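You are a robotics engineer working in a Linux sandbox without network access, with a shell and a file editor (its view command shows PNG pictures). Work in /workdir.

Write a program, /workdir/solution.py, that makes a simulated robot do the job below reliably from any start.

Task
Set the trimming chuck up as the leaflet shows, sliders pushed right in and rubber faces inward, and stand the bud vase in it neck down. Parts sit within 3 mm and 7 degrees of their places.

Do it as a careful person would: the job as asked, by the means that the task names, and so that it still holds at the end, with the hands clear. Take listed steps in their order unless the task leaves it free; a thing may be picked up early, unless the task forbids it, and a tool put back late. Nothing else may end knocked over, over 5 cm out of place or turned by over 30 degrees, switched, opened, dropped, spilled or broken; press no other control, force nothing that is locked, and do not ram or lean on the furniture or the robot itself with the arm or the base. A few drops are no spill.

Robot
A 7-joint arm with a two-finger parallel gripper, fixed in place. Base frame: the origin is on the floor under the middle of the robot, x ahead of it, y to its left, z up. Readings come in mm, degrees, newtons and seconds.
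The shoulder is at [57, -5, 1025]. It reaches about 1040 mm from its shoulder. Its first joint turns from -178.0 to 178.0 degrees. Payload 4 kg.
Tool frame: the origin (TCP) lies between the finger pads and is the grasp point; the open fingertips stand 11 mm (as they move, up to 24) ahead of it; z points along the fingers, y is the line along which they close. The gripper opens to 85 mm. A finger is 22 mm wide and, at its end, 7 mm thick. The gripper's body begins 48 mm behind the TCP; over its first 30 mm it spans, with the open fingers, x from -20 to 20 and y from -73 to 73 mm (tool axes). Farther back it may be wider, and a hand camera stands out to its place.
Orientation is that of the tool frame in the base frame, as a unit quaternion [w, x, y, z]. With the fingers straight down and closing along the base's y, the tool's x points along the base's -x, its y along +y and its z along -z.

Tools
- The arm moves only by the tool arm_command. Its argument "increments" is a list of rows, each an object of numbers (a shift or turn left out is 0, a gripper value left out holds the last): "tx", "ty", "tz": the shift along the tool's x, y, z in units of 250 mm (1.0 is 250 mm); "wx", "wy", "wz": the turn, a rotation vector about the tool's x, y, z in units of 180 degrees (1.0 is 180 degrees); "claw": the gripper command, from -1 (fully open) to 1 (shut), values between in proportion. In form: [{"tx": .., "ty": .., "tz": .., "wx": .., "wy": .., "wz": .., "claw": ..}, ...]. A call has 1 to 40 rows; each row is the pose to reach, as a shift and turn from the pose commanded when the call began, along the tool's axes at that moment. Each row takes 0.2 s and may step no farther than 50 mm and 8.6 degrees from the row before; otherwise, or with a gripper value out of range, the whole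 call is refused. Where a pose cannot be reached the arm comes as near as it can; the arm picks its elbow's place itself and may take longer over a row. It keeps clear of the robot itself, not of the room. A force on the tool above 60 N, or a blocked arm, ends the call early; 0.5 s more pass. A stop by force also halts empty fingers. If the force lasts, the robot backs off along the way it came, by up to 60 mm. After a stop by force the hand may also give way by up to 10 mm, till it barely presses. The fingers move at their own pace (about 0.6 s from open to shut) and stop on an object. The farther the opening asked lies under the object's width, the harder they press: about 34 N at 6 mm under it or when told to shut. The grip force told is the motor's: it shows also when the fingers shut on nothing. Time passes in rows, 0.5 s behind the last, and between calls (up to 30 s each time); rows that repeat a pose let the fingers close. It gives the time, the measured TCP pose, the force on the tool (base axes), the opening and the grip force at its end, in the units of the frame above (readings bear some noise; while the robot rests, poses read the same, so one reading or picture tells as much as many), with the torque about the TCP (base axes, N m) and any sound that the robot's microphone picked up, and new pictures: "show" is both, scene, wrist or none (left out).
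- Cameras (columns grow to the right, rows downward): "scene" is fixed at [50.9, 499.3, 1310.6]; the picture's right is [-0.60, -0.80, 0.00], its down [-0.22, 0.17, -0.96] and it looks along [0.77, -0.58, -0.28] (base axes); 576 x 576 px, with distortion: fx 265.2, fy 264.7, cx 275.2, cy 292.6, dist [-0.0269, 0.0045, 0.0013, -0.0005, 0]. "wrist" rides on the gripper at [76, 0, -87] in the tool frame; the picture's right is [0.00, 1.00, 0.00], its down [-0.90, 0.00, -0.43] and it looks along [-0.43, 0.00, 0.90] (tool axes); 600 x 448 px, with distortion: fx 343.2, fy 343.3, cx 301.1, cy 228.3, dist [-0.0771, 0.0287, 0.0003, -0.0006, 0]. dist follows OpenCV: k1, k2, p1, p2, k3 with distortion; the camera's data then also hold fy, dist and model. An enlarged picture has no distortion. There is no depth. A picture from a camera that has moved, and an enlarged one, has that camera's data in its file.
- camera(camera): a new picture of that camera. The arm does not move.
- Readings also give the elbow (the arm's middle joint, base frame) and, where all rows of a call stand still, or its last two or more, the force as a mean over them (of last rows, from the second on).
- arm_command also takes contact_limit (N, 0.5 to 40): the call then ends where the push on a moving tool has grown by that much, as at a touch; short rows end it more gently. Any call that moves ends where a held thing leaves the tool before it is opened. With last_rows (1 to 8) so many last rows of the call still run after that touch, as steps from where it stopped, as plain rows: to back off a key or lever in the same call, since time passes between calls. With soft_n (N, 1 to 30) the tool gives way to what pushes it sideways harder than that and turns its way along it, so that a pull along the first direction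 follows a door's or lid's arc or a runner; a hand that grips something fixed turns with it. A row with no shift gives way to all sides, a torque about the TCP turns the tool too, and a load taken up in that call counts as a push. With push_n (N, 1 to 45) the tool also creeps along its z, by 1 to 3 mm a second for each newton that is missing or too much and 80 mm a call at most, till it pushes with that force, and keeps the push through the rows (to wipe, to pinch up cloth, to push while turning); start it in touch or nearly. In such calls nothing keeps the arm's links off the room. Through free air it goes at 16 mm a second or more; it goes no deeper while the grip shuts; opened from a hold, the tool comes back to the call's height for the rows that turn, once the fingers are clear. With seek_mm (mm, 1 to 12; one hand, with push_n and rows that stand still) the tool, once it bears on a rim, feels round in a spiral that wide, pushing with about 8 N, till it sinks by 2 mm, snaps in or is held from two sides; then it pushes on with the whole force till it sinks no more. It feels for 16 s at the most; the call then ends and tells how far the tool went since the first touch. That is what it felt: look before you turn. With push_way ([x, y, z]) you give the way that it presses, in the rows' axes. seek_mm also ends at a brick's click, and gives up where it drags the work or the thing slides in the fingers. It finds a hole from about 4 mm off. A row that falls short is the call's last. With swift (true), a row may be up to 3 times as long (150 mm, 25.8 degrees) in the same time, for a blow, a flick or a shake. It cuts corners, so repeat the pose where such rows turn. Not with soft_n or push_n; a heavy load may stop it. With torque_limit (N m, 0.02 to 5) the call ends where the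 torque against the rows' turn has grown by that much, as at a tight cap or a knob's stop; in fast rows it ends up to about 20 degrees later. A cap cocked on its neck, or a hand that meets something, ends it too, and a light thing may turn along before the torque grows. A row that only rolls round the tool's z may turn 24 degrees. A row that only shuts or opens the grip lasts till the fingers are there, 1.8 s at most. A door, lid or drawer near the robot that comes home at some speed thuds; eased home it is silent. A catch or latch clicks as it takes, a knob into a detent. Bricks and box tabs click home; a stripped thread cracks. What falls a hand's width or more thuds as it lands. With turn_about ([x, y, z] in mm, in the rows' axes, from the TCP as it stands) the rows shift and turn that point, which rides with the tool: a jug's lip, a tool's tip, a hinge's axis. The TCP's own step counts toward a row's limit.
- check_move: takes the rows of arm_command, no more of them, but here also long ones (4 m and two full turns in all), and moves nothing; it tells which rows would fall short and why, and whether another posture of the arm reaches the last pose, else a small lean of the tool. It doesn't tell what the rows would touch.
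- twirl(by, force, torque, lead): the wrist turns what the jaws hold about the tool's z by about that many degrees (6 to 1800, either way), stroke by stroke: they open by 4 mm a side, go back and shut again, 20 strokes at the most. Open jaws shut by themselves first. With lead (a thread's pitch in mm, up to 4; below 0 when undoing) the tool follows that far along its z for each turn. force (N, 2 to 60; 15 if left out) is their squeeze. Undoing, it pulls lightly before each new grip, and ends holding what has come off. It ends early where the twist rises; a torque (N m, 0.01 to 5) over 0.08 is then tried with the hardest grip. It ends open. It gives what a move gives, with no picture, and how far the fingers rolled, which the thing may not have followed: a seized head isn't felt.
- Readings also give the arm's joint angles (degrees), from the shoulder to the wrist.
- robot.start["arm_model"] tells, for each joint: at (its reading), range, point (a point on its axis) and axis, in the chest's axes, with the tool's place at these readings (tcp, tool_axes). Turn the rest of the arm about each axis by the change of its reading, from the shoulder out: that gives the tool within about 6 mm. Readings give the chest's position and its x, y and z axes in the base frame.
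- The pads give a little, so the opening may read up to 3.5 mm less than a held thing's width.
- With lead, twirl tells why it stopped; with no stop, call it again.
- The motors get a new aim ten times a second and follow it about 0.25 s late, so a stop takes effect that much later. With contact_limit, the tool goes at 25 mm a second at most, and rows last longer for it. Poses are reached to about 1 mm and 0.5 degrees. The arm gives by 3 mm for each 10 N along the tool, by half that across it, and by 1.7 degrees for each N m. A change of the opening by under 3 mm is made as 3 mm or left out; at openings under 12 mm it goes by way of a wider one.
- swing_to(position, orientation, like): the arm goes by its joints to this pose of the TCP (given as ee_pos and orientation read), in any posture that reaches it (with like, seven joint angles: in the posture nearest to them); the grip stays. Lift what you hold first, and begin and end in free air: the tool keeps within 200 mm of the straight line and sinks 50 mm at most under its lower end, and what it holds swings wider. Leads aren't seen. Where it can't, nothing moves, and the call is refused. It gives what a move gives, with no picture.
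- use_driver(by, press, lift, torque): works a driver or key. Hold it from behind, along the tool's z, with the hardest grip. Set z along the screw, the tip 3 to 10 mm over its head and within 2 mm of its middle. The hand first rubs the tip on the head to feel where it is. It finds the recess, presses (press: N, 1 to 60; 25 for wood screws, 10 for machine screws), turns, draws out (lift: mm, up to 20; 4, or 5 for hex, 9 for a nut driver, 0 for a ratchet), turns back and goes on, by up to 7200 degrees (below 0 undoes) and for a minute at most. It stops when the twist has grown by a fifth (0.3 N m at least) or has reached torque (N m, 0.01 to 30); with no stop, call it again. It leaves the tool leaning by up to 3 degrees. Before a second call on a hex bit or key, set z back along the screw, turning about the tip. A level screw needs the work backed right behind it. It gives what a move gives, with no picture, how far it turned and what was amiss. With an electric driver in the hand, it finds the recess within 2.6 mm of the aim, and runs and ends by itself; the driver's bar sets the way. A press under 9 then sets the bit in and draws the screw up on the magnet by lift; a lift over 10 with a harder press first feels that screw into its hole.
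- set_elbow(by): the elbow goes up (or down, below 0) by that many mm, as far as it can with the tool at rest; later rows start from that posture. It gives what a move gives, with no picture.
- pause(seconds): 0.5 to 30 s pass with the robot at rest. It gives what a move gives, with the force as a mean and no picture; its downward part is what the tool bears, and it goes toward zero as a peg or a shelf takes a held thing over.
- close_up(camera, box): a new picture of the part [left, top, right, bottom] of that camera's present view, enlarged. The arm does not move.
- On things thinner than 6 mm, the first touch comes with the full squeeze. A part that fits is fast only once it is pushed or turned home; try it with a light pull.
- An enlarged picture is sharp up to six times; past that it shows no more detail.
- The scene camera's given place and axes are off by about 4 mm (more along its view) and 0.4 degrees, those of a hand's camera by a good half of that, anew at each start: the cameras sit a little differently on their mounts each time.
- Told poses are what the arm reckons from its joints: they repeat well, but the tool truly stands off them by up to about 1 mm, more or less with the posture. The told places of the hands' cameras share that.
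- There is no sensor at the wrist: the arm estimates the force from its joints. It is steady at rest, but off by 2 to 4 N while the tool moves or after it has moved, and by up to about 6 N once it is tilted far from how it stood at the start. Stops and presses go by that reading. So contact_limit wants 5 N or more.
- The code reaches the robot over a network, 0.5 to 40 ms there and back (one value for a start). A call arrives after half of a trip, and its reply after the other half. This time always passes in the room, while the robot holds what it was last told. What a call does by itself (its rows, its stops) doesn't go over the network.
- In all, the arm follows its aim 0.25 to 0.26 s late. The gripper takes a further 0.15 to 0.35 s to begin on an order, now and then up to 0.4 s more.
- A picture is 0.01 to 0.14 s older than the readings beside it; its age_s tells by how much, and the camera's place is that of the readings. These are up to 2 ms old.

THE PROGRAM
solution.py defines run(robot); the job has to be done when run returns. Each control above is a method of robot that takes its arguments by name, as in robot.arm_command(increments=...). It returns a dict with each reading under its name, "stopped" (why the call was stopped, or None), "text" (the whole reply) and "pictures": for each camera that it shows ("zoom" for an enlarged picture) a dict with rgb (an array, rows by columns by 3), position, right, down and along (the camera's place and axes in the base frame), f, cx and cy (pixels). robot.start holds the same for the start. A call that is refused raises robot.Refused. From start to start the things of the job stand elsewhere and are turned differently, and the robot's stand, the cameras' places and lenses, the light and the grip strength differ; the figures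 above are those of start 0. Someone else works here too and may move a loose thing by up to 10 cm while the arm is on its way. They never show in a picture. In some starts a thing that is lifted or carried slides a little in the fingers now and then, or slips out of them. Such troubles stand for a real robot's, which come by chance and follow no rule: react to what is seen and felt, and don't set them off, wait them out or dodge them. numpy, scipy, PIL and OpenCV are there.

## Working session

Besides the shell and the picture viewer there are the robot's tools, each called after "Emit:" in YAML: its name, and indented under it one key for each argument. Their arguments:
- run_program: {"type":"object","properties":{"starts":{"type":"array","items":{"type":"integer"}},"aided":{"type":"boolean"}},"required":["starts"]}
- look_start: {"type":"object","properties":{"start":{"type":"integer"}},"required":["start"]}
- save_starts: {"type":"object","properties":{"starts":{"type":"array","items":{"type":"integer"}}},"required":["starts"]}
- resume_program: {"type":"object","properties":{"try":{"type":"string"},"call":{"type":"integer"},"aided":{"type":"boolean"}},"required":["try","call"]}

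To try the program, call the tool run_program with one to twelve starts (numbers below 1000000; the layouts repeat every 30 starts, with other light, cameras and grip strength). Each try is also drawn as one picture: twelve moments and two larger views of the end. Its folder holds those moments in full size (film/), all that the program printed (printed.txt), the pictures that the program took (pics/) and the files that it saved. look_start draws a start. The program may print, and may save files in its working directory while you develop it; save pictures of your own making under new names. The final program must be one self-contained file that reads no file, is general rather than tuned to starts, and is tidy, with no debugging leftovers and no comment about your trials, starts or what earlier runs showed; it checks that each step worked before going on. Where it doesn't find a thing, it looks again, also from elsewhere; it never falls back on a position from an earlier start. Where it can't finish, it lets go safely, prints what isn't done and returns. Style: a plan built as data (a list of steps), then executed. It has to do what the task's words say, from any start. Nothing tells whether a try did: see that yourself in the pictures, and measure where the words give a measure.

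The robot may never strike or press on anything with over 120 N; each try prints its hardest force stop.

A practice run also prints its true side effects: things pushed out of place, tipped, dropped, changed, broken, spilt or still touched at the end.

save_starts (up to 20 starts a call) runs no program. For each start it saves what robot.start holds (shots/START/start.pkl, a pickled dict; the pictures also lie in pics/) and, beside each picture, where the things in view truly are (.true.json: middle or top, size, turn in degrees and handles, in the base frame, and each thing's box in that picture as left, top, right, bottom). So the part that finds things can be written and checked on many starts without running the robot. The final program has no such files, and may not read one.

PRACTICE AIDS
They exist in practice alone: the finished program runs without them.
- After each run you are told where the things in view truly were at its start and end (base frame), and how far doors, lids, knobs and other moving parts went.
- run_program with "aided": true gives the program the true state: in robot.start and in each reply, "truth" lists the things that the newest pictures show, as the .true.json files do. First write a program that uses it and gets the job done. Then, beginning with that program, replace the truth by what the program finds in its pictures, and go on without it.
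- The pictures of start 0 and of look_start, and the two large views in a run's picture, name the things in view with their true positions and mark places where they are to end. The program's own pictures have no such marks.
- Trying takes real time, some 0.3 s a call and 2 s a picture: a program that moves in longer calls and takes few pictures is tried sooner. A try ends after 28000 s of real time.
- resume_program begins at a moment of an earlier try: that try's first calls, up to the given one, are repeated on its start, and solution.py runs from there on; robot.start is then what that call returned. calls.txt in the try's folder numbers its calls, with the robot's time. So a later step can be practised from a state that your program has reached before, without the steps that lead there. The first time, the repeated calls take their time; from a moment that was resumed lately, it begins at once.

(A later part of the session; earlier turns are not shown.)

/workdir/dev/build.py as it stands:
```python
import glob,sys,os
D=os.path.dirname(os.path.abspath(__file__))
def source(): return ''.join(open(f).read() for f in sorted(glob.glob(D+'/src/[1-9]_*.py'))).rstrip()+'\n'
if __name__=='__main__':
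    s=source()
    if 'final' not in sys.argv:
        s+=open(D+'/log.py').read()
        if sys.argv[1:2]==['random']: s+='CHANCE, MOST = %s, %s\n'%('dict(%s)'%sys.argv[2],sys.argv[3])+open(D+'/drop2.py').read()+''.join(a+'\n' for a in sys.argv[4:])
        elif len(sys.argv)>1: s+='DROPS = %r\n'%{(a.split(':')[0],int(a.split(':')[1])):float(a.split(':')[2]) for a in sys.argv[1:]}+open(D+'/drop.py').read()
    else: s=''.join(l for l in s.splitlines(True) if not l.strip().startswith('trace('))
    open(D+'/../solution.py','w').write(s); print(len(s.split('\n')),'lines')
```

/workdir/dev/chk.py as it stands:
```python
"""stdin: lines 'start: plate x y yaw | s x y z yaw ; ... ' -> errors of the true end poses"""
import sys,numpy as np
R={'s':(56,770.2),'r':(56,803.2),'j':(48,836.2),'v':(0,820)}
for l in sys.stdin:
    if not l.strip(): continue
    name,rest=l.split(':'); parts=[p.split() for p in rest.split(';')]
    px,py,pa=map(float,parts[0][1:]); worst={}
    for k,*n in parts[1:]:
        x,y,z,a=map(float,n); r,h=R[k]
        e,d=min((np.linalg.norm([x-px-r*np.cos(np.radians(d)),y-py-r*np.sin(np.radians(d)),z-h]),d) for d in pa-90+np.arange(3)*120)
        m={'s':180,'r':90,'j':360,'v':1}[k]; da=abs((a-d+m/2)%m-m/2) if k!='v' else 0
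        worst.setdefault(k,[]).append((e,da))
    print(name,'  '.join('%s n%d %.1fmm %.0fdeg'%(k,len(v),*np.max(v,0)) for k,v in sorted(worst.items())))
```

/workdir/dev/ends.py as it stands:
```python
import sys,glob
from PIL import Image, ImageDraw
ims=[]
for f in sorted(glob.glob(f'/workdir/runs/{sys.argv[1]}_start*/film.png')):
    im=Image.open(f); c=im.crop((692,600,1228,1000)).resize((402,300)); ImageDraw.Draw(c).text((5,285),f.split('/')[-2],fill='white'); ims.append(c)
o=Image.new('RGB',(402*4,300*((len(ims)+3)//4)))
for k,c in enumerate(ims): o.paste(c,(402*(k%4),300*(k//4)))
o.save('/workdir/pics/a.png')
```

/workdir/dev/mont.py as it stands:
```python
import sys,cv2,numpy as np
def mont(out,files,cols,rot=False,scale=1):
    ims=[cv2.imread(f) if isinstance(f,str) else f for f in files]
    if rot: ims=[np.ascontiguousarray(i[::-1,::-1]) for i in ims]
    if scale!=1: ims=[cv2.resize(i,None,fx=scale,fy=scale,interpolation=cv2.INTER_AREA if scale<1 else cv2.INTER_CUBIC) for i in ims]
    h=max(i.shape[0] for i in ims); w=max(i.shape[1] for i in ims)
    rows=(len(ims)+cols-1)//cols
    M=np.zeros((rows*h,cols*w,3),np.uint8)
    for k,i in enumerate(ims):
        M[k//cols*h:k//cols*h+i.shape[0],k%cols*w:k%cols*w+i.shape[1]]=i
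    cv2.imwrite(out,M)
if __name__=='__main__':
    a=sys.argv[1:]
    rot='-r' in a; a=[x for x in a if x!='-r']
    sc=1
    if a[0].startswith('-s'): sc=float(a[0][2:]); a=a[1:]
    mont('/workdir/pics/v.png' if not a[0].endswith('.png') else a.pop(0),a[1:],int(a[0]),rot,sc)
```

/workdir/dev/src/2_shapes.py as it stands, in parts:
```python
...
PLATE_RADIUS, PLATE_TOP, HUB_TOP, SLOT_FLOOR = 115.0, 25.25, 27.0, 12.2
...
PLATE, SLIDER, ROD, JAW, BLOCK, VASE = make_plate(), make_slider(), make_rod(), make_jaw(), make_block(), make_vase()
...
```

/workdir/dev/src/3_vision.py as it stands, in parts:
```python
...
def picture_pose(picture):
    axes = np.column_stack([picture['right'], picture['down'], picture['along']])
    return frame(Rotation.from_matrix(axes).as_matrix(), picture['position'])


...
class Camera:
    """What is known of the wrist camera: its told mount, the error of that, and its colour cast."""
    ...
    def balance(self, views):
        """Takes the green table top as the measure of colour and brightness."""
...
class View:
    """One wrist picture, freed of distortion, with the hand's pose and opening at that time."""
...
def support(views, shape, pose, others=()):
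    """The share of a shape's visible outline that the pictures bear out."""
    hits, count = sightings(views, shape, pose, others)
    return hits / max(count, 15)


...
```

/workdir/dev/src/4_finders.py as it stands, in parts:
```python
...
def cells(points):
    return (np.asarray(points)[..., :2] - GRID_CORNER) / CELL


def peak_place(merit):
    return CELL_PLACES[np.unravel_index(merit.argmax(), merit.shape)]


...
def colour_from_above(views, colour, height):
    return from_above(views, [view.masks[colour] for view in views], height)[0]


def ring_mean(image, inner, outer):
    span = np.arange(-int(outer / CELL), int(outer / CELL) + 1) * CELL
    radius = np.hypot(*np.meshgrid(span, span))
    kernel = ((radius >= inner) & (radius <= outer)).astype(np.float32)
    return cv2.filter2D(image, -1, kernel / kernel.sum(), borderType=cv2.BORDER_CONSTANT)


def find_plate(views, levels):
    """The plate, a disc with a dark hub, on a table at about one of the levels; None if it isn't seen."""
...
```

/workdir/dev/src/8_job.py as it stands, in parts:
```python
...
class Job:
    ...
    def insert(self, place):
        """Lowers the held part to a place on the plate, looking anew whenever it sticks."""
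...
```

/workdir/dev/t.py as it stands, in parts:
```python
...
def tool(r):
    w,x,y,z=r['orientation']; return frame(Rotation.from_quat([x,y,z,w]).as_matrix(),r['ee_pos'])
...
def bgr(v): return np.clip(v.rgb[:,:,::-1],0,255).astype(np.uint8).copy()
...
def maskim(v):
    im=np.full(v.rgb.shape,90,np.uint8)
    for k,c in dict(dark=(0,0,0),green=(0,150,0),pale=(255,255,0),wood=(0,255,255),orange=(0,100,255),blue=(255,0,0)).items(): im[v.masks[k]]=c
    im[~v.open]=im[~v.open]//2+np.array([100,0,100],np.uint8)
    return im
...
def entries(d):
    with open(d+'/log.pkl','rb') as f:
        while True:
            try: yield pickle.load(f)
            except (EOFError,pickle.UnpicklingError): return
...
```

```bash
cd /workdir; python3 dev/chk.py <<'E'
278: p 670 155 -90; s 698 204 770 -120; r 699 107 803 -60; j 694 195 836 60; s 614 156 770 0; r 614 156 803 0; j 623 156 836 -180; s 699 107 770 120; j 694 115 836 -60; v 669 154 820 0
279: p 670 105 -90; s 699 56 770 -60; r 698 57 803 -60; j 622 106 836 180; s 698 154 770 -120; r 614 105 803 0; j 694 146 836 60; s 614 106 770 0; j 694 65 836 -60; v 670 105 820 0
280: p 691 9 -87; s 635 6 770 3; r 635 6 803 -87; j 717 -30 836 -58; s 717 59 770 62; j 714 51 836 62; s 722 -39 770 122; r 721 -39 803 -58; j 643 6 836 -177; v 690 9 820 0
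281: p 675 58 -86; s 619 54 770 -176; j 697 99 836 64; s 701 108 770 64; r 620 54 803 -86; j 629 54 836 -176; s 706 11 770 123; r 701 107 803 -26; j 702 19 836 -57; v 676 58 820 0
282: p 638 55 -93; s 582 58 770 177; j 591 58 836 177; s 668 102 770 57; j 660 14 836 -63; s 664 5 770 -63; r 582 58 803 -93; j 664 94 836 57; v 638 55 820 0
283: p 637 162 -88; s 664 212 770 62; r 668 115 803 -148; j 660 204 836 62; s 581 161 770 2; r 581 161 803 -88; j 590 161 836 -178; s 668 115 770 122; j 663 122 836 -58; v 638 162 820 0
E
python3 dev/ends.py 067; cmp solution.py dev/final_065.py; python3 dev/build.py; tail -3 runs/066_start274/calls.txt
```

```text
278 j n3 1.6mm 0deg  r n2 1.1mm 0deg  s n3 1.1mm 0deg  v n1 1.4mm 0deg
279 j n3 1.6mm 0deg  r n2 0.5mm 0deg  s n3 1.1mm 0deg  v n1 0.0mm 0deg
280 j n3 1.4mm 1deg  r n2 1.2mm 1deg  s n3 1.2mm 1deg  v n1 1.0mm 0deg
281 j n3 2.4mm 1deg  r n2 2.0mm 0deg  s n3 1.5mm 1deg  v n1 1.0mm 0deg
282 j n3 1.8mm 0deg  r n1 0.2mm 0deg  s n3 0.6mm 0deg  v n1 0.0mm 0deg
283 j n3 1.2mm 0deg  r n2 1.4mm 0deg  s n3 1.4mm 0deg  v n1 1.0mm 0deg
1930 lines
234 294.0 s close_up
235 297.1 s arm_command
236 297.1 s close_up
```

View /workdir/pics/a.png

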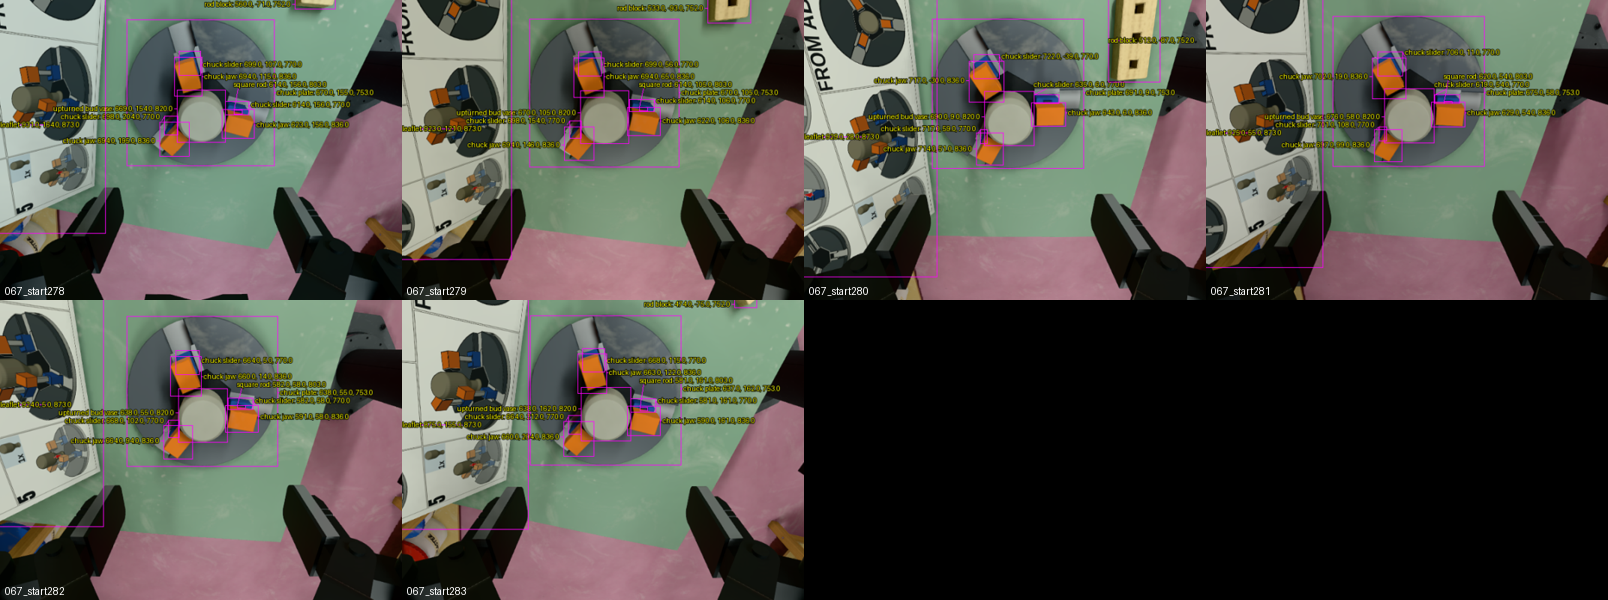

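Emit:
resume_program:
  try: "066_start274"
  call: 236
  aided: true

```text
start 274: the program ran to its end; ended at 614 s after 264 calls; force stops 0; side effects: none; picture: runs/068_start274/film.png
truly, at the start (base frame, mm): chuck plate middle [637.0, 165.0, 753.0], turned -94.0 degrees; chuck slider middle [448.0, 389.0, 758.0], turned 65.0 degrees; square rod middle [462.0, 4.0, 781.0], turned -98.0 degrees; chuck jaw middle [418.0, 163.0, 754.0], turned -56.0 degrees; chuck slider middle [687.0, 337.0, 758.0], turned 142.0 degrees; square rod middle [457.0, -32.0, 781.0], turned -98.0 degrees; chuck jaw middle [471.0, 333.0, 754.0], turned -147.0 degrees; chuck slider middle [619.0, 372.0, 758.0], turned 156.0 degrees; square rod middle [452.0, -67.0, 781.0], turned -98.0 degrees; chuck jaw middle [551.0, 328.0, 754.0], turned -114.0 degrees; upturned bud vase middle [586.0, -32.0, 793.0], turned -145.0 degrees; red thumb nut middle [560.0, -315.0, 876.0], turned -90.0 degrees; brush bridge middle [560.0, -400.0, 853.0], turned -90.0 degrees; torn screen middle [650.0, -220.0, 760.0], turned -90.0 degrees; new screen middle [560.0, -400.0, 827.0], turned -90.0 degrees; rod block middle [457.0, -32.0, 752.0], turned -98.0 degrees
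truly, at the end (base frame, mm): chuck plate middle [637.0, 165.0, 753.0], turned -94.0 degrees; chuck slider middle [668.0, 211.0, 770.0], turned 56.0 degrees; chuck jaw middle [663.0, 202.0, 836.0], turned 56.0 degrees; chuck slider middle [661.0, 114.0, 770.0], turned 116.0 degrees; square rod middle [581.0, 170.0, 803.0], turned -95.0 degrees; chuck jaw middle [590.0, 169.0, 836.0], turned 175.0 degrees; chuck slider middle [581.0, 169.0, 770.0], turned 176.0 degrees; square rod middle [668.0, 210.0, 803.0], turned -34.0 degrees; chuck jaw middle [657.0, 122.0, 836.0], turned -64.0 degrees; upturned bud vase middle [637.0, 164.0, 820.0], turned -144.0 degrees; rod block middle [456.0, -31.0, 752.0], turned -97.0 degrees; bisque collar middle [645.0, -40.0, 755.0], turned -90.0 degrees; red thumb nut middle [560.0, -315.0, 876.0], turned -90.0 degrees
Trouble: the chuck plate is not in sight.
Trouble: the chuck plate is not in sight.
Trouble: the chuck plate is not in sight.
Trouble: the chuck plate is not in sight.
Trouble: the chuck plate is not in sight.
Trouble: the chuck plate is not in sight.
Trouble: the chuck plate is not in sight.
Trouble: the chuck plate is not in sight.
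Trouble: the chuck plate is not in sight.
Not done: push slider 1 right in; push slider 2 right in; push slider 3 right in; stand a rod in slider 1; stand a rod in slider 2; stand a rod in slider 3; put a jaw on rod 1, rubber face inward; put a jaw on rod 2, rubber face inward; put a jaw on rod 3, rubber face inward; stand the vase neck down between the jaws
```

```bash
cd /workdir; cp dev/final_065.py solution.py; sed -n 1,140p dev/src/4_finders.py; cat dev/t.py
```

```text
# -------------------------------------------------------------------------------------- finding

CELL, GRID_CORNER, GRID_SIZE = 2.5, np.array([50.0, -600.0]), (440, 580)      # a raster seen from above
CELL_PLACES = GRID_CORNER + CELL * np.stack(np.meshgrid(*map(np.arange, GRID_SIZE)), -1)
LEAFLET_SLOPE = 2.0


def cells(points):
    return (np.asarray(points)[..., :2] - GRID_CORNER) / CELL


def peak_place(merit):
    return CELL_PLACES[np.unravel_index(merit.argmax(), merit.shape)]


def from_above(views, masks, height, slope=(0, 0)):
    """For each cell of a plane: the share of the views in which it is masked, and their count."""
    total, seen = np.zeros(GRID_SIZE[::-1], np.float32), np.zeros(GRID_SIZE[::-1], np.float32)
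    plane = np.array([(CELL, 0, GRID_CORNER[0]), (0, CELL, GRID_CORNER[1]), (*slope, height), (0, 0, 1)])
    for view, mask in zip(views, masks):
        for layer, image in ((total, mask & view.open), (seen, view.open)):
            layer += cv2.warpPerspective(image.astype(np.float32), view.onto(plane), GRID_SIZE,
                                         flags=cv2.INTER_LINEAR | cv2.WARP_INVERSE_MAP)
    return total / np.maximum(seen, 0.5), seen


def colour_from_above(views, colour, height):
    return from_above(views, [view.masks[colour] for view in views], height)[0]


def ring_mean(image, inner, outer):
    span = np.arange(-int(outer / CELL), int(outer / CELL) + 1) * CELL
    radius = np.hypot(*np.meshgrid(span, span))
    kernel = ((radius >= inner) & (radius <= outer)).astype(np.float32)
    return cv2.filter2D(image, -1, kernel / kernel.sum(), borderType=cv2.BORDER_CONSTANT)


def find_plate(views, levels):
    """The plate, a disc with a dark hub, on a table at about one of the levels; None if it isn't seen."""
    best = (0, None)
    for level in levels:
        green, dark = (colour_from_above(views, colour, level + HUB_TOP) for colour in ('green', 'dark'))
        likeness = (np.minimum(ring_mean(green, 120, 136), 0.7) * 2 - 2 * ring_mean(green * (1 - dark), 45, 110)
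                    + ring_mean(dark, 0, 38) - ring_mean(dark, 48, 110))
        if likeness.max() > best[0]:
            best = likeness.max(), shift(*peak_place(likeness), level)
    if best[0] < 1:
        return None
    spread = (20, 20, 20 if len(levels) > 1 else 0.01, 0.01, 0.01, 20)
    fits = [refine(views, Thing(PLATE, best[1] @ turn(z=yaw)), (9, 5, 3), spread=spread) for yaw in range(0, 120, 15)]
    plate = refine(views, max(fits, key=lambda fit: support(views, PLATE, fit.pose)), (3, 2), spread=spread)
    return plate if support(views, PLATE, plate.pose) > 0.3 else None


def calibrate(views, plate):
    """Corrects the camera's mount from views of the plate from several sides; returns the plate."""
    def placed(x, k):
        eye = views[k].pose
        return (eye @ inv(twist(x[4:10])) @ shift(*x[10 + 3 * k:13 + 3 * k]) @ inv(eye)
                @ plate.pose @ shift(*x[:3]) @ turn(z=x[3]))

    x = align(views, PLATE, placed, [20] * 4 + [1.5] * 3 + [0.2] * 3 + [0.3] * 3 * len(views), (6, 4, 2, 1.5, 1))
    views[0].camera.offset = views[0].camera.offset @ twist(x[4:10])
    return Thing(PLATE, plate.pose @ shift(*x[:3]) @ turn(z=x[3]))


def table_top(views, plate):
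    """The cells in which bare table is seen, and those of the whole top with what stands on it."""
    share, seen = from_above(views, [view.masks['green'] for view in views], plate.pose[2, 3])
    bare = cv2.morphologyEx((share * seen > 0.6).astype(np.uint8), cv2.MORPH_OPEN, disc(4))
    top = bare.copy()
    fill(top, cells(apply(plate.pose, PLATE.corners)), 1)
    labels, _ = ndimage.label(top)
    top = (labels == labels[tuple(cells(plate.middle).astype(int)[::-1])]).astype(np.uint8)
    top = ndimage.binary_fill_holes(cv2.morphologyEx(top, cv2.MORPH_CLOSE, disc(40 / CELL)))
    return (bare > 0) & top, top


def climb(views, thing, ignored, rest=None):
    """Shifts and turns a thing till its silhouette agrees best; one that lies in a rest keeps to it."""
    best = overlap(views, thing, ignored), thing
    axes, pivot = (range(6), shift(*thing.shape.middle)) if rest is None else ((0, 1, 5), inv(rest))
    for size, axis, sign in product((4, 4, 2, 1), axes, (1, -1)):
        move = pivot @ twist(sign * size * np.diag((1, 1, 1, 2.5, 2.5, 2.5))[axis]) @ inv(pivot)
        for _ in range(4):
            moved = Thing(thing.shape, best[1].pose @ move)
            score = overlap(views, moved, ignored)
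            if score <= best[0]:
                break
            best = score, moved
    return best


def facing(views, point):
    """The views that have the point in free sight."""
    chosen = []
    for view in views:
        pixel = view.project(point[None])[0][0].round().astype(int)
        if (pixel > 5).all() and (pixel < view.size - 5).all() and view.open[pixel[1], pixel[0]]:
            chosen.append(view)
    return chosen


def screens(views, others):
    """For each view, the pixels taken up by things that may hide or mimic the one sought."""
    return [view.cover([other for other in others if other.shape not in (PLATE, BLOCK)]) > 0 for view in views]


def likeness(views, thing, others, ignored=None):
    """How well the pictures bear out that the thing is there, from 0 to 1; a rod is told by its edges alone."""
    edges = support(views, thing.shape, thing.pose, others)
    return edges if thing.shape is ROD else (edges + 2 * overlap(views, thing, ignored or screens(views, others))) / 3


def best_fit(views, guesses, others, ignored, spread):
    """Of scored guesses, the one that fits best once refined, with its new score."""
    best = 0, None
    for score, thing in guesses:
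        if score > max(score for score, _ in guesses) - 0.12:
            thing = refine(views, thing, (3, 1.5), others, spread)
            best = max(best, (likeness(views, thing, others, ignored), thing), key=lambda pair: pair[0])
    return best


def at_rest(views, shape, spot, rest, others):
    """The best pose of a shape that lies flat in this rest, at about the spot; with its score."""
    ignored = screens(views, others)
    turns = yaws(1 if shape is VASE and rest is shape.rests[0] else 24)
    things = [Thing(shape, shift(*spot) @ yaw @ rest) for yaw in turns]
    scores = np.array([overlap(views, thing, ignored) for thing in things])
    peaks = np.flatnonzero((scores >= np.roll(scores, 1)) & (scores >= np.roll(scores, -1)) & (scores > 0.1))
    guesses = [climb(views, things[k], ignored, rest) for k in sorted(peaks, key=lambda k: -scores[k])[:4]]
    return best_fit(views, guesses, others, ignored, (20, 20, 5, 0.01, 0.01, 20) if shape is VASE else ON_TOP)


def anyhow(views, shape, spot, others):
    """The best pose of a shape that leans or lies in any way with its middle at about the spot; with its score."""
    ignored, into = screens(views, others), shift(*-shape.middle)
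    things = [Thing(shape, frame(turned, spot) @ into) for turned in Rotation.random(250, random_state=0).as_matrix()]
    things.sort(key=lambda thing: -overlap(views, thing, ignored))
import sys,os,pickle,glob,time
sys.path.insert(0,os.path.dirname(os.path.abspath(__file__)))
import build
open('/workdir/dev/sol.py','w').write(build.source())
from sol import *
import sol
from mont import mont
np.set_printoptions(suppress=True,linewidth=200,precision=2,legacy='1.25')
def readlog(d):
    L=[]
    with open(d+'/log.pkl','rb') as f:
        while True:
            try: n,kw,r=pickle.load(f)
            except (EOFError,pickle.UnpicklingError): break
            for p in (r.get('pictures') or {}).values(): p['rgb']=cv2.imdecode(p['rgb'],1)
            L.append((n,kw,r))
    return L
def tool(r):
    w,x,y,z=r['orientation']; return frame(Rotation.from_quat([x,y,z,w]).as_matrix(),r['ee_pos'])
NAMES={'chuck plate':PLATE,'chuck slider':SLIDER,'square rod':ROD,'chuck jaw':JAW,'rod block':BLOCK,'upturned bud vase':VASE}
def true_things(T):
    out=[]
    for o in T:
        s=NAMES.get(o['name'])
        if s: out.append(Thing(s,shift(*o['centre'][:2],o['foot_top_z'][0])@turn(z=o['yaw']+(30 if s is PLATE else 0))))
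    return out
def load(d):
    L=readlog(d); r=L[0][2]; cam=Camera(inv(tool(r))@picture_pose(r['pictures']['wrist'])); V=[]; truth={}; last=r
    for i,(n,kw,r) in enumerate(L):
        if 'ee_pos' in r: last=r
        for o in r.get('truth') or []: truth[(o['name'],*(np.array(o['centre'])//1))]=o
        if n in('camera','close_up'):
            v=View(r['pictures']['wrist' if n=='camera' else 'zoom'],tool(last),last['finger_gap'],cam); v.call=i; v.zoom=n=='close_up'; v.truth=r.get('truth'); V.append(v)
    T=[]
    for o in truth.values():
        if not any(q['name']==o['name'] and norm(np.subtract(q['centre'],o['centre']))<4 for q in T): T.append(o)
    return V,cam,T
def bgr(v): return np.clip(v.rgb[:,:,::-1],0,255).astype(np.uint8).copy()
def draw(v,things,im=None,col=(255,0,255),sc=1):
    im=cv2.resize(bgr(v),None,fx=sc,fy=sc,interpolation=cv2.INTER_CUBIC) if im is None else im
    for t in things:
        P,_=v.visible(t.shape,t.pose,[o for o in things if o is not t])
        for u in v.project(apply(t.pose,P))[0]:
            u=(u+.5)*sc-.5; cv2.circle(im,(int(round(u[0])),int(round(u[1]))),0 if sc==1 and not getattr(v,"zoom",1) else 1,col,-1)
    return im
def maskim(v):
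    im=np.full(v.rgb.shape,90,np.uint8)
    for k,c in dict(dark=(0,0,0),green=(0,150,0),pale=(255,255,0),wood=(0,255,255),orange=(0,100,255),blue=(255,0,0)).items(): im[v.masks[k]]=c
    im[~v.open]=im[~v.open]//2+np.array([100,0,100],np.uint8)
    return im
SURV=sorted(glob.glob('/workdir/runs/014_*'))

def _trace(*a):
    def f(x):
        if isinstance(x, np.ndarray): return '[' + ' '.join('%.1f' % v for v in x.ravel()) + ']'
        return '%.2f' % x if isinstance(x, (float, np.floating)) else str(x)
    if sol.VERB: print('   ',*map(f,a))
sol.trace=_trace; sol.VERB=True
class End(Exception): pass
class Replay:
    """Gives back the logged pictures in order, with the readings that went with them."""
    class Refused(Exception): pass
    def __init__(s,d): s.L=readlog(d); s.start=s.L[0][2]; s.i=0; s.last=s.start
    def __getattr__(s,name):
        def call(**kw):
            if s.i+1>=len(s.L): raise End()
            if name in('camera','close_up'):
                while s.L[s.i+1][0] not in('camera','close_up'):
                    s.i+=1
                    if s.i+1>=len(s.L): raise End()
            elif s.L[s.i+1][0] in('camera','close_up'): return s.last
            s.i+=1; r=s.L[s.i][2]
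            if 'ee_pos' in r: s.last=r
            return r
        return call
def offline(d):
    """A Job that has surveyed, from the first ten logged pictures."""
    V,cam,T=load(d); L=readlog(d)
    class R: start=L[0][2]
    job=Job(R); job.arm.camera=cam; job.arm.grip=lambda g:None; n=[0]
    def sweep(st): n[0]+=1; return V[:6] if n[0]==1 else []
    job.sweep=sweep; job.plate_views=lambda:V[6:10]; job.survey(); job.wider=n[0]>1
    return job,V,T
def entries(d):
    with open(d+'/log.pkl','rb') as f:
        while True:
            try: yield pickle.load(f)
            except (EOFError,pickle.UnpicklingError): return
def some_views(run,calls,calib=True):
    """The views of some calls, with a camera balanced (and calibrated on the true plate) from the first ten."""
    V=[]; out={}
    for i,(n,kw,r) in enumerate(entries('/workdir/runs/'+run)):
        if i==0: cam=Camera(inv(tool(r))@picture_pose(r['pictures']['wrist']))
        if 'ee_pos' in r: last=r
        if n not in('camera','close_up') or (len(V)>=10 and i not in calls): continue
        p=dict(r['pictures']['wrist' if n=='camera' else 'zoom']); p['rgb']=cv2.imdecode(p['rgb'],1)
        v=View(p,tool(last),last['finger_gap'],cam); v.truth=r.get('truth'); v.call=i; v.zoom=n=='close_up'
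        if i in calls: out[i]=v
        if len(V)<10:
            V.append(v)
            if len(V)==10:
                cam.balance(V[:6])
                if calib: pl=[t for t in true_things(V[7].truth) if t.shape is PLATE][0]; calibrate(V,calibrate(V,pl))
    return out
```

```bash
cd /workdir; cat dev/src/3_vision.py; ls runs/068_start274/pics | head -40
```

```text
# --------------------------------------------------------------------------------------- vision

TABLE_COLOUR = np.array([135, 175, 135], np.float32)


def picture_pose(picture):
    axes = np.column_stack([picture['right'], picture['down'], picture['along']])
    return frame(Rotation.from_matrix(axes).as_matrix(), picture['position'])


def hidden(eye, points, solids):
    """Which points lie behind one of the convex solids, as seen from eye."""
    result = np.zeros(len(points), bool)
    for planes in solids:
        start, rate = planes[:, :3] @ eye + planes[:, 3] + 0.25, (points - eye) @ planes[:, :3].T
        crossing = -start / np.where(rate == 0, 1e-12, rate)
        enters, leaves = np.where(rate < 0, crossing, 0).max(1), np.where(rate >= 0, crossing, 1).min(1)
        result |= np.maximum(enters, 0) < np.minimum(leaves, 1)
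    return result


def fill(image, pixels, value):
    """Paints the convex hull of some points."""
    cv2.fillConvexPoly(image, cv2.convexHull(np.clip(pixels * 16, -1e5, 1e5).round().astype(np.int32)), value, shift=4)


def disc(radius):
    return cv2.getStructuringElement(cv2.MORPH_ELLIPSE, (2 * round(radius) + 1,) * 2)


class Camera:
    """What is known of the wrist camera: its told mount, the error of that, and its colour cast."""

    def __init__(self, mount):
        self.mount, self.offset, self.gain = mount, np.eye(4), np.ones(3, np.float32)

    def balance(self, views):
        """Takes the green table top as the measure of colour and brightness."""
        pixels = np.vstack([view.rgb[::4, ::4].reshape(-1, 3) for view in views])
        hue, saturation, value = cv2.cvtColor(pixels[None], cv2.COLOR_RGB2HSV)[0].T
        green = pixels[(hue > 70) & (hue < 170) & (saturation > 0.1) & (value > 60)]
        if len(green) < 500:
            raise Trouble('the table is not in sight')
        self.gain = TABLE_COLOUR / np.median(green, axis=0)


class View:
    """One wrist picture, freed of distortion, with the hand's pose and opening at that time."""

    def __init__(self, picture, tool, gap, camera):
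        self.focal = np.array([picture['f'], picture.get('fy', picture['f'])], float)
        self.centre = np.array([picture['cx'], picture['cy']], float)
        rgb = np.ascontiguousarray(picture['rgb'])
        if 'dist' in picture:
            lens = np.vstack([np.c_[np.diag(self.focal), self.centre], (0, 0, 1)])
            rgb = cv2.undistort(rgb, lens, np.array(picture['dist'], float))
        self.rgb = cv2.GaussianBlur(rgb.astype(np.float32), (0, 0), 0.7)
        self.size = np.array(rgb.shape[1::-1])
        self.told, self.tool, self.gap, self.camera = picture_pose(picture), tool, gap, camera

    @property
    def pose(self):
        return self.told @ self.camera.offset

    def project(self, points):
        """The pixels of points, and how many mm a pixel spans there."""
        pose = self.pose
        seen = (points - pose[:3, 3]) @ pose[:3, :3]
        depth = np.maximum(seen[:, 2], 1.0)
        return seen[:, :2] / depth[:, None] * self.focal + self.centre, depth / self.focal[0]

    def shows(self, points):
        """Which of the points lie within the picture."""
        pixels, _ = self.project(points)
        return ((pixels > 4) & (pixels < self.size - 5)).all(1)

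    def onto(self, plane):
        """The homography from a plane, given by two axes and its origin, to the picture."""
        return np.vstack([np.c_[np.diag(self.focal), self.centre], (0, 0, 1)]) @ (inv(self.pose) @ plane)[:3]

    def compare(self, earlier, height):
        """Steel has no colour of its own: marks what differs from an earlier view from here, if there is one."""
        other = next((view for view in earlier if np.less(apart(view.pose, self.pose), (25, 3)).all()), None)
        if other is not None:
            plane = shift(z=height)[:, (0, 1, 3)]
            before = cv2.warpPerspective(other.rgb, self.onto(plane) @ inv(other.onto(plane)), tuple(self.size),
                                         borderMode=cv2.BORDER_REPLICATE)
            before *= np.median(((self.rgb + 1) / (before + 1))[self.open], axis=0)
            beyond = np.maximum(cv2.erode(before, disc(1)) - self.rgb, self.rgb - cv2.dilate(before, disc(1)))
            changed = ((beyond - 0.08 * before) * self.camera.gain).max(2) > 5
            self.masks['steel'] = changed & ~(self.masks['blue'] | self.masks['orange'] | self.masks['wood'])

    @cached_property
    def masks(self):
        rgb = cv2.GaussianBlur(self.rgb, (0, 0), 0.7) * self.camera.gain
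        hue, saturation, value = cv2.split(cv2.cvtColor(rgb, cv2.COLOR_RGB2HSV))
        red, green, blue = cv2.split(rgb)
        glare = self.rgb[..., 0] > 245      # red is cut off there, which makes things look greener
        table = (green - np.maximum(red, blue) > 0.115 * green) & (saturation < 0.6) & (value > 40)
        return {'green': table,
                'blue': (hue > 195) & (hue < 245) & (saturation > np.where(value > 150, 0.24, 0.45)) & (value > 35),
                'orange': ((hue > 8) & (hue < np.where(glare & (saturation > 0.6), 55, 39))
                           & (saturation > 0.42) & (value > 60)),
                'wood': ((hue > 39) & (hue < np.where(glare, 90, 68))
                         & (saturation > 0.22) & (saturation < 0.66) & (value > 70)),
                'pale': (hue > 52) & (hue < 115) & (saturation > 0.06) & (saturation < 0.36) & (value > 60) & ~table,
                'dark': value < 62}

    @cached_property
    def hand(self):
        return [half_spaces(corners) for corners in finger_boxes(self.gap) + palm_boxes(self.gap)[:1]]

    @cached_property
    def open(self):
        """The pixels that the hand leaves free."""
        free = np.ones(self.rgb.shape[:2], np.uint8)
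        for corners in finger_boxes(self.gap) + palm_boxes(self.gap)[:1]:
            fill(free, self.project(apply(self.tool, corners))[0], 0)
        return cv2.erode(free, disc(3)) > 0

    def cover(self, things):
        """The pixels that these things take up."""
        image = np.zeros(self.rgb.shape[:2], np.uint8)
        for thing in things:
            for corners, _ in thing.shape.pieces:
                fill(image, self.project(apply(thing.pose, corners))[0], 1)
        return image

    def visible(self, shape, pose, others):
        """The edge points of a shape that this picture can show, and the edges' directions there."""
        eye = self.pose[:3, 3]
        points, tangents = shape.outline(apply(inv(pose), eye))
        keep = np.flatnonzero(self.shows(apply(pose, points)))
        hiding = [(pose, shape.solids), (self.tool, self.hand)] + [(other.pose, other.shape.solids) for other in others]
        for place, solids in hiding:
            into = inv(place)
            keep = keep[~hidden(apply(into, eye), apply(into @ pose, points[keep]), solids)]
        return points[keep], tangents[keep]

    def straight_edges(self):
        """The longest straight edges in the picture, each as the two rays through its ends."""
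        found = cv2.createLineSegmentDetector().detect(self.rgb.mean(2).clip(0, 255).astype(np.uint8))[0]
        ends = np.zeros((0, 2, 2)) if found is None else found.reshape(-1, 2, 2)
        ends = ends[np.argsort(-norm(ends[:, 1] - ends[:, 0], axis=1))[:30]]
        return np.dstack([(ends - self.centre) / self.focal, np.ones((len(ends), 2))]) @ self.pose[:3, :3].T

    def edges_near(self, points, tangents, reach):
        """For each point the best edge within reach mm: its pixel, its normal and its strength."""
        pixels, scale = self.project(points)
        along = self.project(points + 0.5 * tangents)[0] - pixels
        along /= np.maximum(norm(along, axis=1, keepdims=True), 1e-9)
        normal = along[:, ::-1] * (1, -1)
        span = int(np.clip(round(reach / np.median(scale)), 2, 30))
        steps = np.arange(-span - 1, span + 1.01, 0.5)
        profile = 0
        for side in range(-2, 3):
            line = ((pixels + side * along)[:, None] + normal[:, None] * steps[:, None]).astype(np.float32)
            profile = profile + cv2.remap(self.rgb, line, None, cv2.INTER_CUBIC, borderMode=cv2.BORDER_REPLICATE) / 5
        slope, steps = norm(profile[:, 2:] - profile[:, :-2], axis=2), steps[1:-1]
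        peak = (slope[:, 1:-1] >= slope[:, :-2]) & (slope[:, 1:-1] > slope[:, 2:])
        merit = peak * np.minimum(slope[:, 1:-1], 30) * np.exp(-0.5 * (steps[1:-1] / span) ** 2)
        best = merit.argmax(1) + 1
        before, top, after = (slope[np.arange(len(best)), best + k] for k in (-1, 0, 1))
        offset = steps[best] + np.clip(0.25 * (before - after) / np.minimum(before - 2 * top + after, -1e-6), -0.5, 0.5)
        return pixels + normal * offset[:, None], normal, top * (merit.max(1) > 0)


def sightings(views, shape, pose, others):
    """At how many of a shape's visible edge points the pictures do show an edge, and how many there are."""
    hits, count = 0, 0
    for view in views:
        points, tangents = view.visible(shape, pose, others)
        if len(points):
            points = apply(pose, points)
            found, _, strength = view.edges_near(points, tangents @ pose[:3, :3].T, 0.8)
            pixels, scale = view.project(points)
            on_edge = norm(found - pixels, axis=1) < np.maximum(1, 0.6 / scale)
            hits += (np.clip((strength - 2) / 5, 0, 1) * on_edge).sum()
            count += len(points)
    return hits, count


def support(views, shape, pose, others=()):
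    """The share of a shape's visible outline that the pictures bear out."""
    hits, count = sightings(views, shape, pose, others)
    return hits / max(count, 15)


def align(views, shape, placed, spread, reaches, others=()):
    """Finds the numbers x for which the shape at placed(x, view's index) best meets the edges seen.

    spread tells how far from zero each number is likely to be; reaches are the search widths, in mm.
    """
    spread = np.asarray(spread, float)
    x = np.zeros(len(spread))
    for reach in reaches:
        matches = []
        for k, view in enumerate(views):
            pose = placed(x, k)
            points, tangents = view.visible(shape, pose, others)
            if len(points):
                found, normal, strength = view.edges_near(apply(pose, points), tangents @ pose[:3, :3].T, reach)
                scale, sure = view.project(apply(pose, points))[1], strength > 4
                weight = scale / np.maximum(0.5, scale)
                matches.append((k, *(row[sure] for row in (points, found, normal * weight[:, None], weight, scale))))
        if not matches:
            break

        def misses(x):
            return np.concatenate([((views[k].project(apply(placed(x, k), points))[0] - found) * normal).sum(1)
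                                   for k, points, found, normal, _, _ in matches])

        tolerance = np.concatenate([weight * np.maximum(0.5, reach / 4 / scale) for *_, weight, scale in matches])
        for _ in range(2):
            miss = misses(x)
            slopes = np.column_stack([(misses(x + nudge) - miss) / 1e-3 for nudge in 1e-3 * np.eye(len(x))])
            step = np.zeros(len(x))
            for _ in range(4):
                trust = 1 / (1 + ((miss + slopes @ step) / tolerance) ** 2)
                step = -np.linalg.solve(slopes.T @ (slopes * trust[:, None]) + np.diag(spread ** -2.0),
                                        slopes.T @ (trust * miss) + x / spread ** 2)
            x = x + step
    return x


ON_TOP = (20, 20, 0.01, 0.01, 0.01, 20)        # the spread of a thing that stands on a known level
ANYHOW = (20,) * 6


def refine(views, thing, reaches, others=(), spread=ON_TOP, pivot=None):
    """The thing as fitted to the edges seen; it may shift along and turn about the pivot's axes."""
    pivot = shift(*thing.middle) if pivot is None else pivot
    rest = inv(pivot) @ thing.pose
    x = align(views, thing.shape, lambda x, _: pivot @ twist(x) @ rest, spread, reaches, others)
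    return Thing(thing.shape, pivot @ twist(x) @ rest)


def overlap(views, thing, ignored=None):
    """How well the thing's silhouette agrees with the patches of its colours, from 0 to 1."""
    shared, joint = 0, 0
    pieces = [(apply(thing.pose, corners), colour) for corners, colour in thing.shape.pieces]
    for k, view in enumerate(views):
        eye = view.pose[:3, 3]
        drawn = [(*view.project(corners), colour) for corners, colour in
                 sorted(pieces, key=lambda piece: -norm(piece[0].mean(0) - eye))]
        pixels, band = np.vstack([pixels for pixels, _, _ in drawn]), max(2.0, 5 / drawn[0][1][0])
        low = np.clip(pixels.min(0) - band, 0, view.size).astype(int)
        high = np.clip(pixels.max(0) + band + 1, 0, view.size).astype(int)
        if (high - low).min() < 4:
            continue
        window = np.s_[low[1]:high[1], low[0]:high[0]]
        labels = np.zeros((high - low)[::-1], np.uint8)
        for pixels, _, colour in drawn:
            fill(labels, pixels - low, 1 if colour == thing.shape.colour else 2)
        free = view.open[window] if ignored is None else view.open[window] & ~ignored[k][window]
        own = view.masks[thing.shape.colour][window]
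        near = cv2.dilate(labels, np.ones((2 * int(band) + 1,) * 2, np.uint8)) > 0
        shared += np.count_nonzero(free & np.where(labels == 1, own, (labels == 2) & view.masks['dark'][window]))
        joint += np.count_nonzero(free & ((labels > 0) | (own & near)))
    return shared / max(joint, 200)


271_zoom.json
271_zoom.png
272_wrist.json
272_wrist.png
277_wrist.json
277_wrist.png
279_wrist.json
279_wrist.png
281_wrist.json
281_wrist.png
283_wrist.json
283_wrist.png
286_wrist.json
286_wrist.png
288_wrist.json
288_wrist.png
290_wrist.json
290_wrist.png
292_wrist.json
292_wrist.png
294_wrist.json
294_wrist.png
296_wrist.json
296_wrist.png
298_wrist.json
298_wrist.png
301_wrist.json
301_wrist.png
303_wrist.json
303_wrist.png
308_wrist.json
308_wrist.png
310_wrist.json
310_wrist.png
312_wrist.json
312_wrist.png
314_wrist.json
314_wrist.png
317_wrist.json
317_wrist.png
```

```bash
cd /workdir/dev; cat > /tmp/g.py <<'E'
import sys; sys.path.insert(0,'/workdir/dev')
from t import *
d='/workdir/runs/068_start274'
V=[]
for i,(n,kw,r) in enumerate(entries(d)):
    if i==0: cam=Camera(inv(tool(r))@picture_pose(r['pictures']['wrist'])); print(r.get('ee_pos'), r.keys())
    if 'ee_pos' in r: last=r
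    if n=='camera':
        p=dict(r['pictures']['wrist']); p['rgb']=cv2.imdecode(p['rgb'],1)
        V.append(View(p,tool(last),last['finger_gap'],cam)); T=r.get('truth')
        if len(V)==13: break
cam.balance(V[:6]); print(cam.gain)
for views in (V[:6],V):
  for level in range(700,801,10):
    green, dark = (colour_from_above(views, colour, level + HUB_TOP) for colour in ('green', 'dark'))
    parts=(np.minimum(ring_mean(green, 120, 136), 0.7) * 2 , - 2 * ring_mean(green * (1 - dark), 45, 110), ring_mean(dark, 0, 38), - ring_mean(dark, 48, 110))
    lk=sum(parts); k=np.unravel_index(lk.argmax(),lk.shape); c=tuple(cells(np.array([637,165.])).round().astype(int)[::-1])
    print(len(views),level,'%.2f'%lk.max(),peak_place(lk),np.array([p[k] for p in parts]),'at true %.2f'%lk[c],np.array([p[c] for p in parts]))
  for levels in (range(660,821,10),[739.5]):
    p=find_plate(views,levels); print(p and (p.middle, support(views,PLATE,p.pose)))
cv2.imwrite('/workdir/pics/a.png',np.vstack([np.hstack([bgr(v) for v in V[1:4]]),np.hstack([maskim(v) for v in V[1:4]])]))
E
python3 /tmp/g.py
```

```text
[636.9, 161.9, 1029.5] dict_keys(['stopped', 'text', 'clock', 'ee_pos', 'orientation', 'ft_force', 'moment', 'finger_gap', 'grasp_force', 'joint angles', 'elbow', 'chest position', 'chest axes', '1.67 times; it has an f, cx and cy of its own', 'truth', 'pictures', 'arm_model'])
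[1.01 1.08 1.05]
6 700 1.79 [640.  172.5] [ 1.4  -0.03  0.61 -0.19] at true 1.76 [ 1.4  -0.04  0.59 -0.19]
6 710 1.76 [637.5 167.5] [ 1.4  -0.02  0.57 -0.19] at true 1.76 [ 1.4  -0.02  0.56 -0.19]
6 720 1.74 [637.5 165. ] [ 1.4  -0.01  0.53 -0.18] at true 1.74 [ 1.4  -0.01  0.53 -0.18]
6 730 1.70 [635. 165.] [ 1.4  -0.01  0.5  -0.19] at true 1.70 [ 1.4  -0.    0.48 -0.19]
6 740 1.63 [635. 165.] [ 1.4  -0.03  0.44 -0.19] at true 1.63 [ 1.4  -0.02  0.43 -0.19]
6 750 1.52 [632.5 162.5] [ 1.4  -0.09  0.4  -0.19] at true 1.49 [ 1.4  -0.1   0.38 -0.18]
6 760 1.40 [627.5 165. ] [ 1.4  -0.18  0.36 -0.18] at true 1.34 [ 1.4  -0.2   0.33 -0.18]
6 770 1.28 [622.5 170. ] [ 1.4  -0.27  0.33 -0.17] at true 1.20 [ 1.4  -0.29  0.27 -0.18]
6 780 1.21 [837.5  52.5] [ 1.   -0.27  0.57 -0.09] at true 1.07 [ 1.4  -0.37  0.22 -0.18]
6 790 1.17 [620. 200.] [ 1.4  -0.66  0.54 -0.12] at true 0.98 [ 1.4  -0.43  0.19 -0.18]
6 800 1.15 [620.  202.5] [ 1.4  -0.72  0.57 -0.1 ] at true 0.88 [ 1.37 -0.47  0.16 -0.18]
None
(array([637.7 , 163.68, 752.99]), 0.4529203)
13 700 1.77 [642.5 172.5] [ 1.4  -0.05  0.6  -0.18] at true 1.73 [ 1.4  -0.07  0.58 -0.18]
13 710 1.76 [640. 170.] [ 1.4  -0.03  0.57 -0.18] at true 1.74 [ 1.4  -0.03  0.56 -0.18]
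13 720 1.74 [637.5 167.5] [ 1.4  -0.01  0.53 -0.18] at true 1.74 [ 1.4  -0.01  0.53 -0.18]
13 730 1.71 [635. 165.] [ 1.4  -0.01  0.5  -0.18] at true 1.71 [ 1.4  -0.    0.49 -0.18]
13 740 1.64 [635. 165.] [ 1.4  -0.03  0.45 -0.18] at true 1.64 [ 1.4  -0.02  0.44 -0.18]
13 750 1.54 [632.5 162.5] [ 1.4  -0.09  0.4  -0.18] at true 1.51 [ 1.4  -0.1   0.39 -0.18]
13 760 1.42 [630. 165.] [ 1.4  -0.16  0.36 -0.17] at true 1.37 [ 1.4  -0.19  0.34 -0.18]
13 770 1.31 [625. 165.] [ 1.4  -0.25  0.33 -0.17] at true 1.23 [ 1.4  -0.28  0.29 -0.18]
13 780 1.22 [620.  197.5] [ 1.4  -0.59  0.54 -0.13] at true 1.11 [ 1.4  -0.36  0.24 -0.17]
13 790 1.18 [620. 200.] [ 1.4  -0.67  0.57 -0.12] at true 1.01 [ 1.4  -0.42  0.21 -0.17]
13 800 1.15 [617.5 200. ] [ 1.4  -0.71  0.57 -0.11] at true 0.93 [ 1.4  -0.47  0.17 -0.17]
None
(array([638.19, 163.13, 752.99]), 0.4407883)
```

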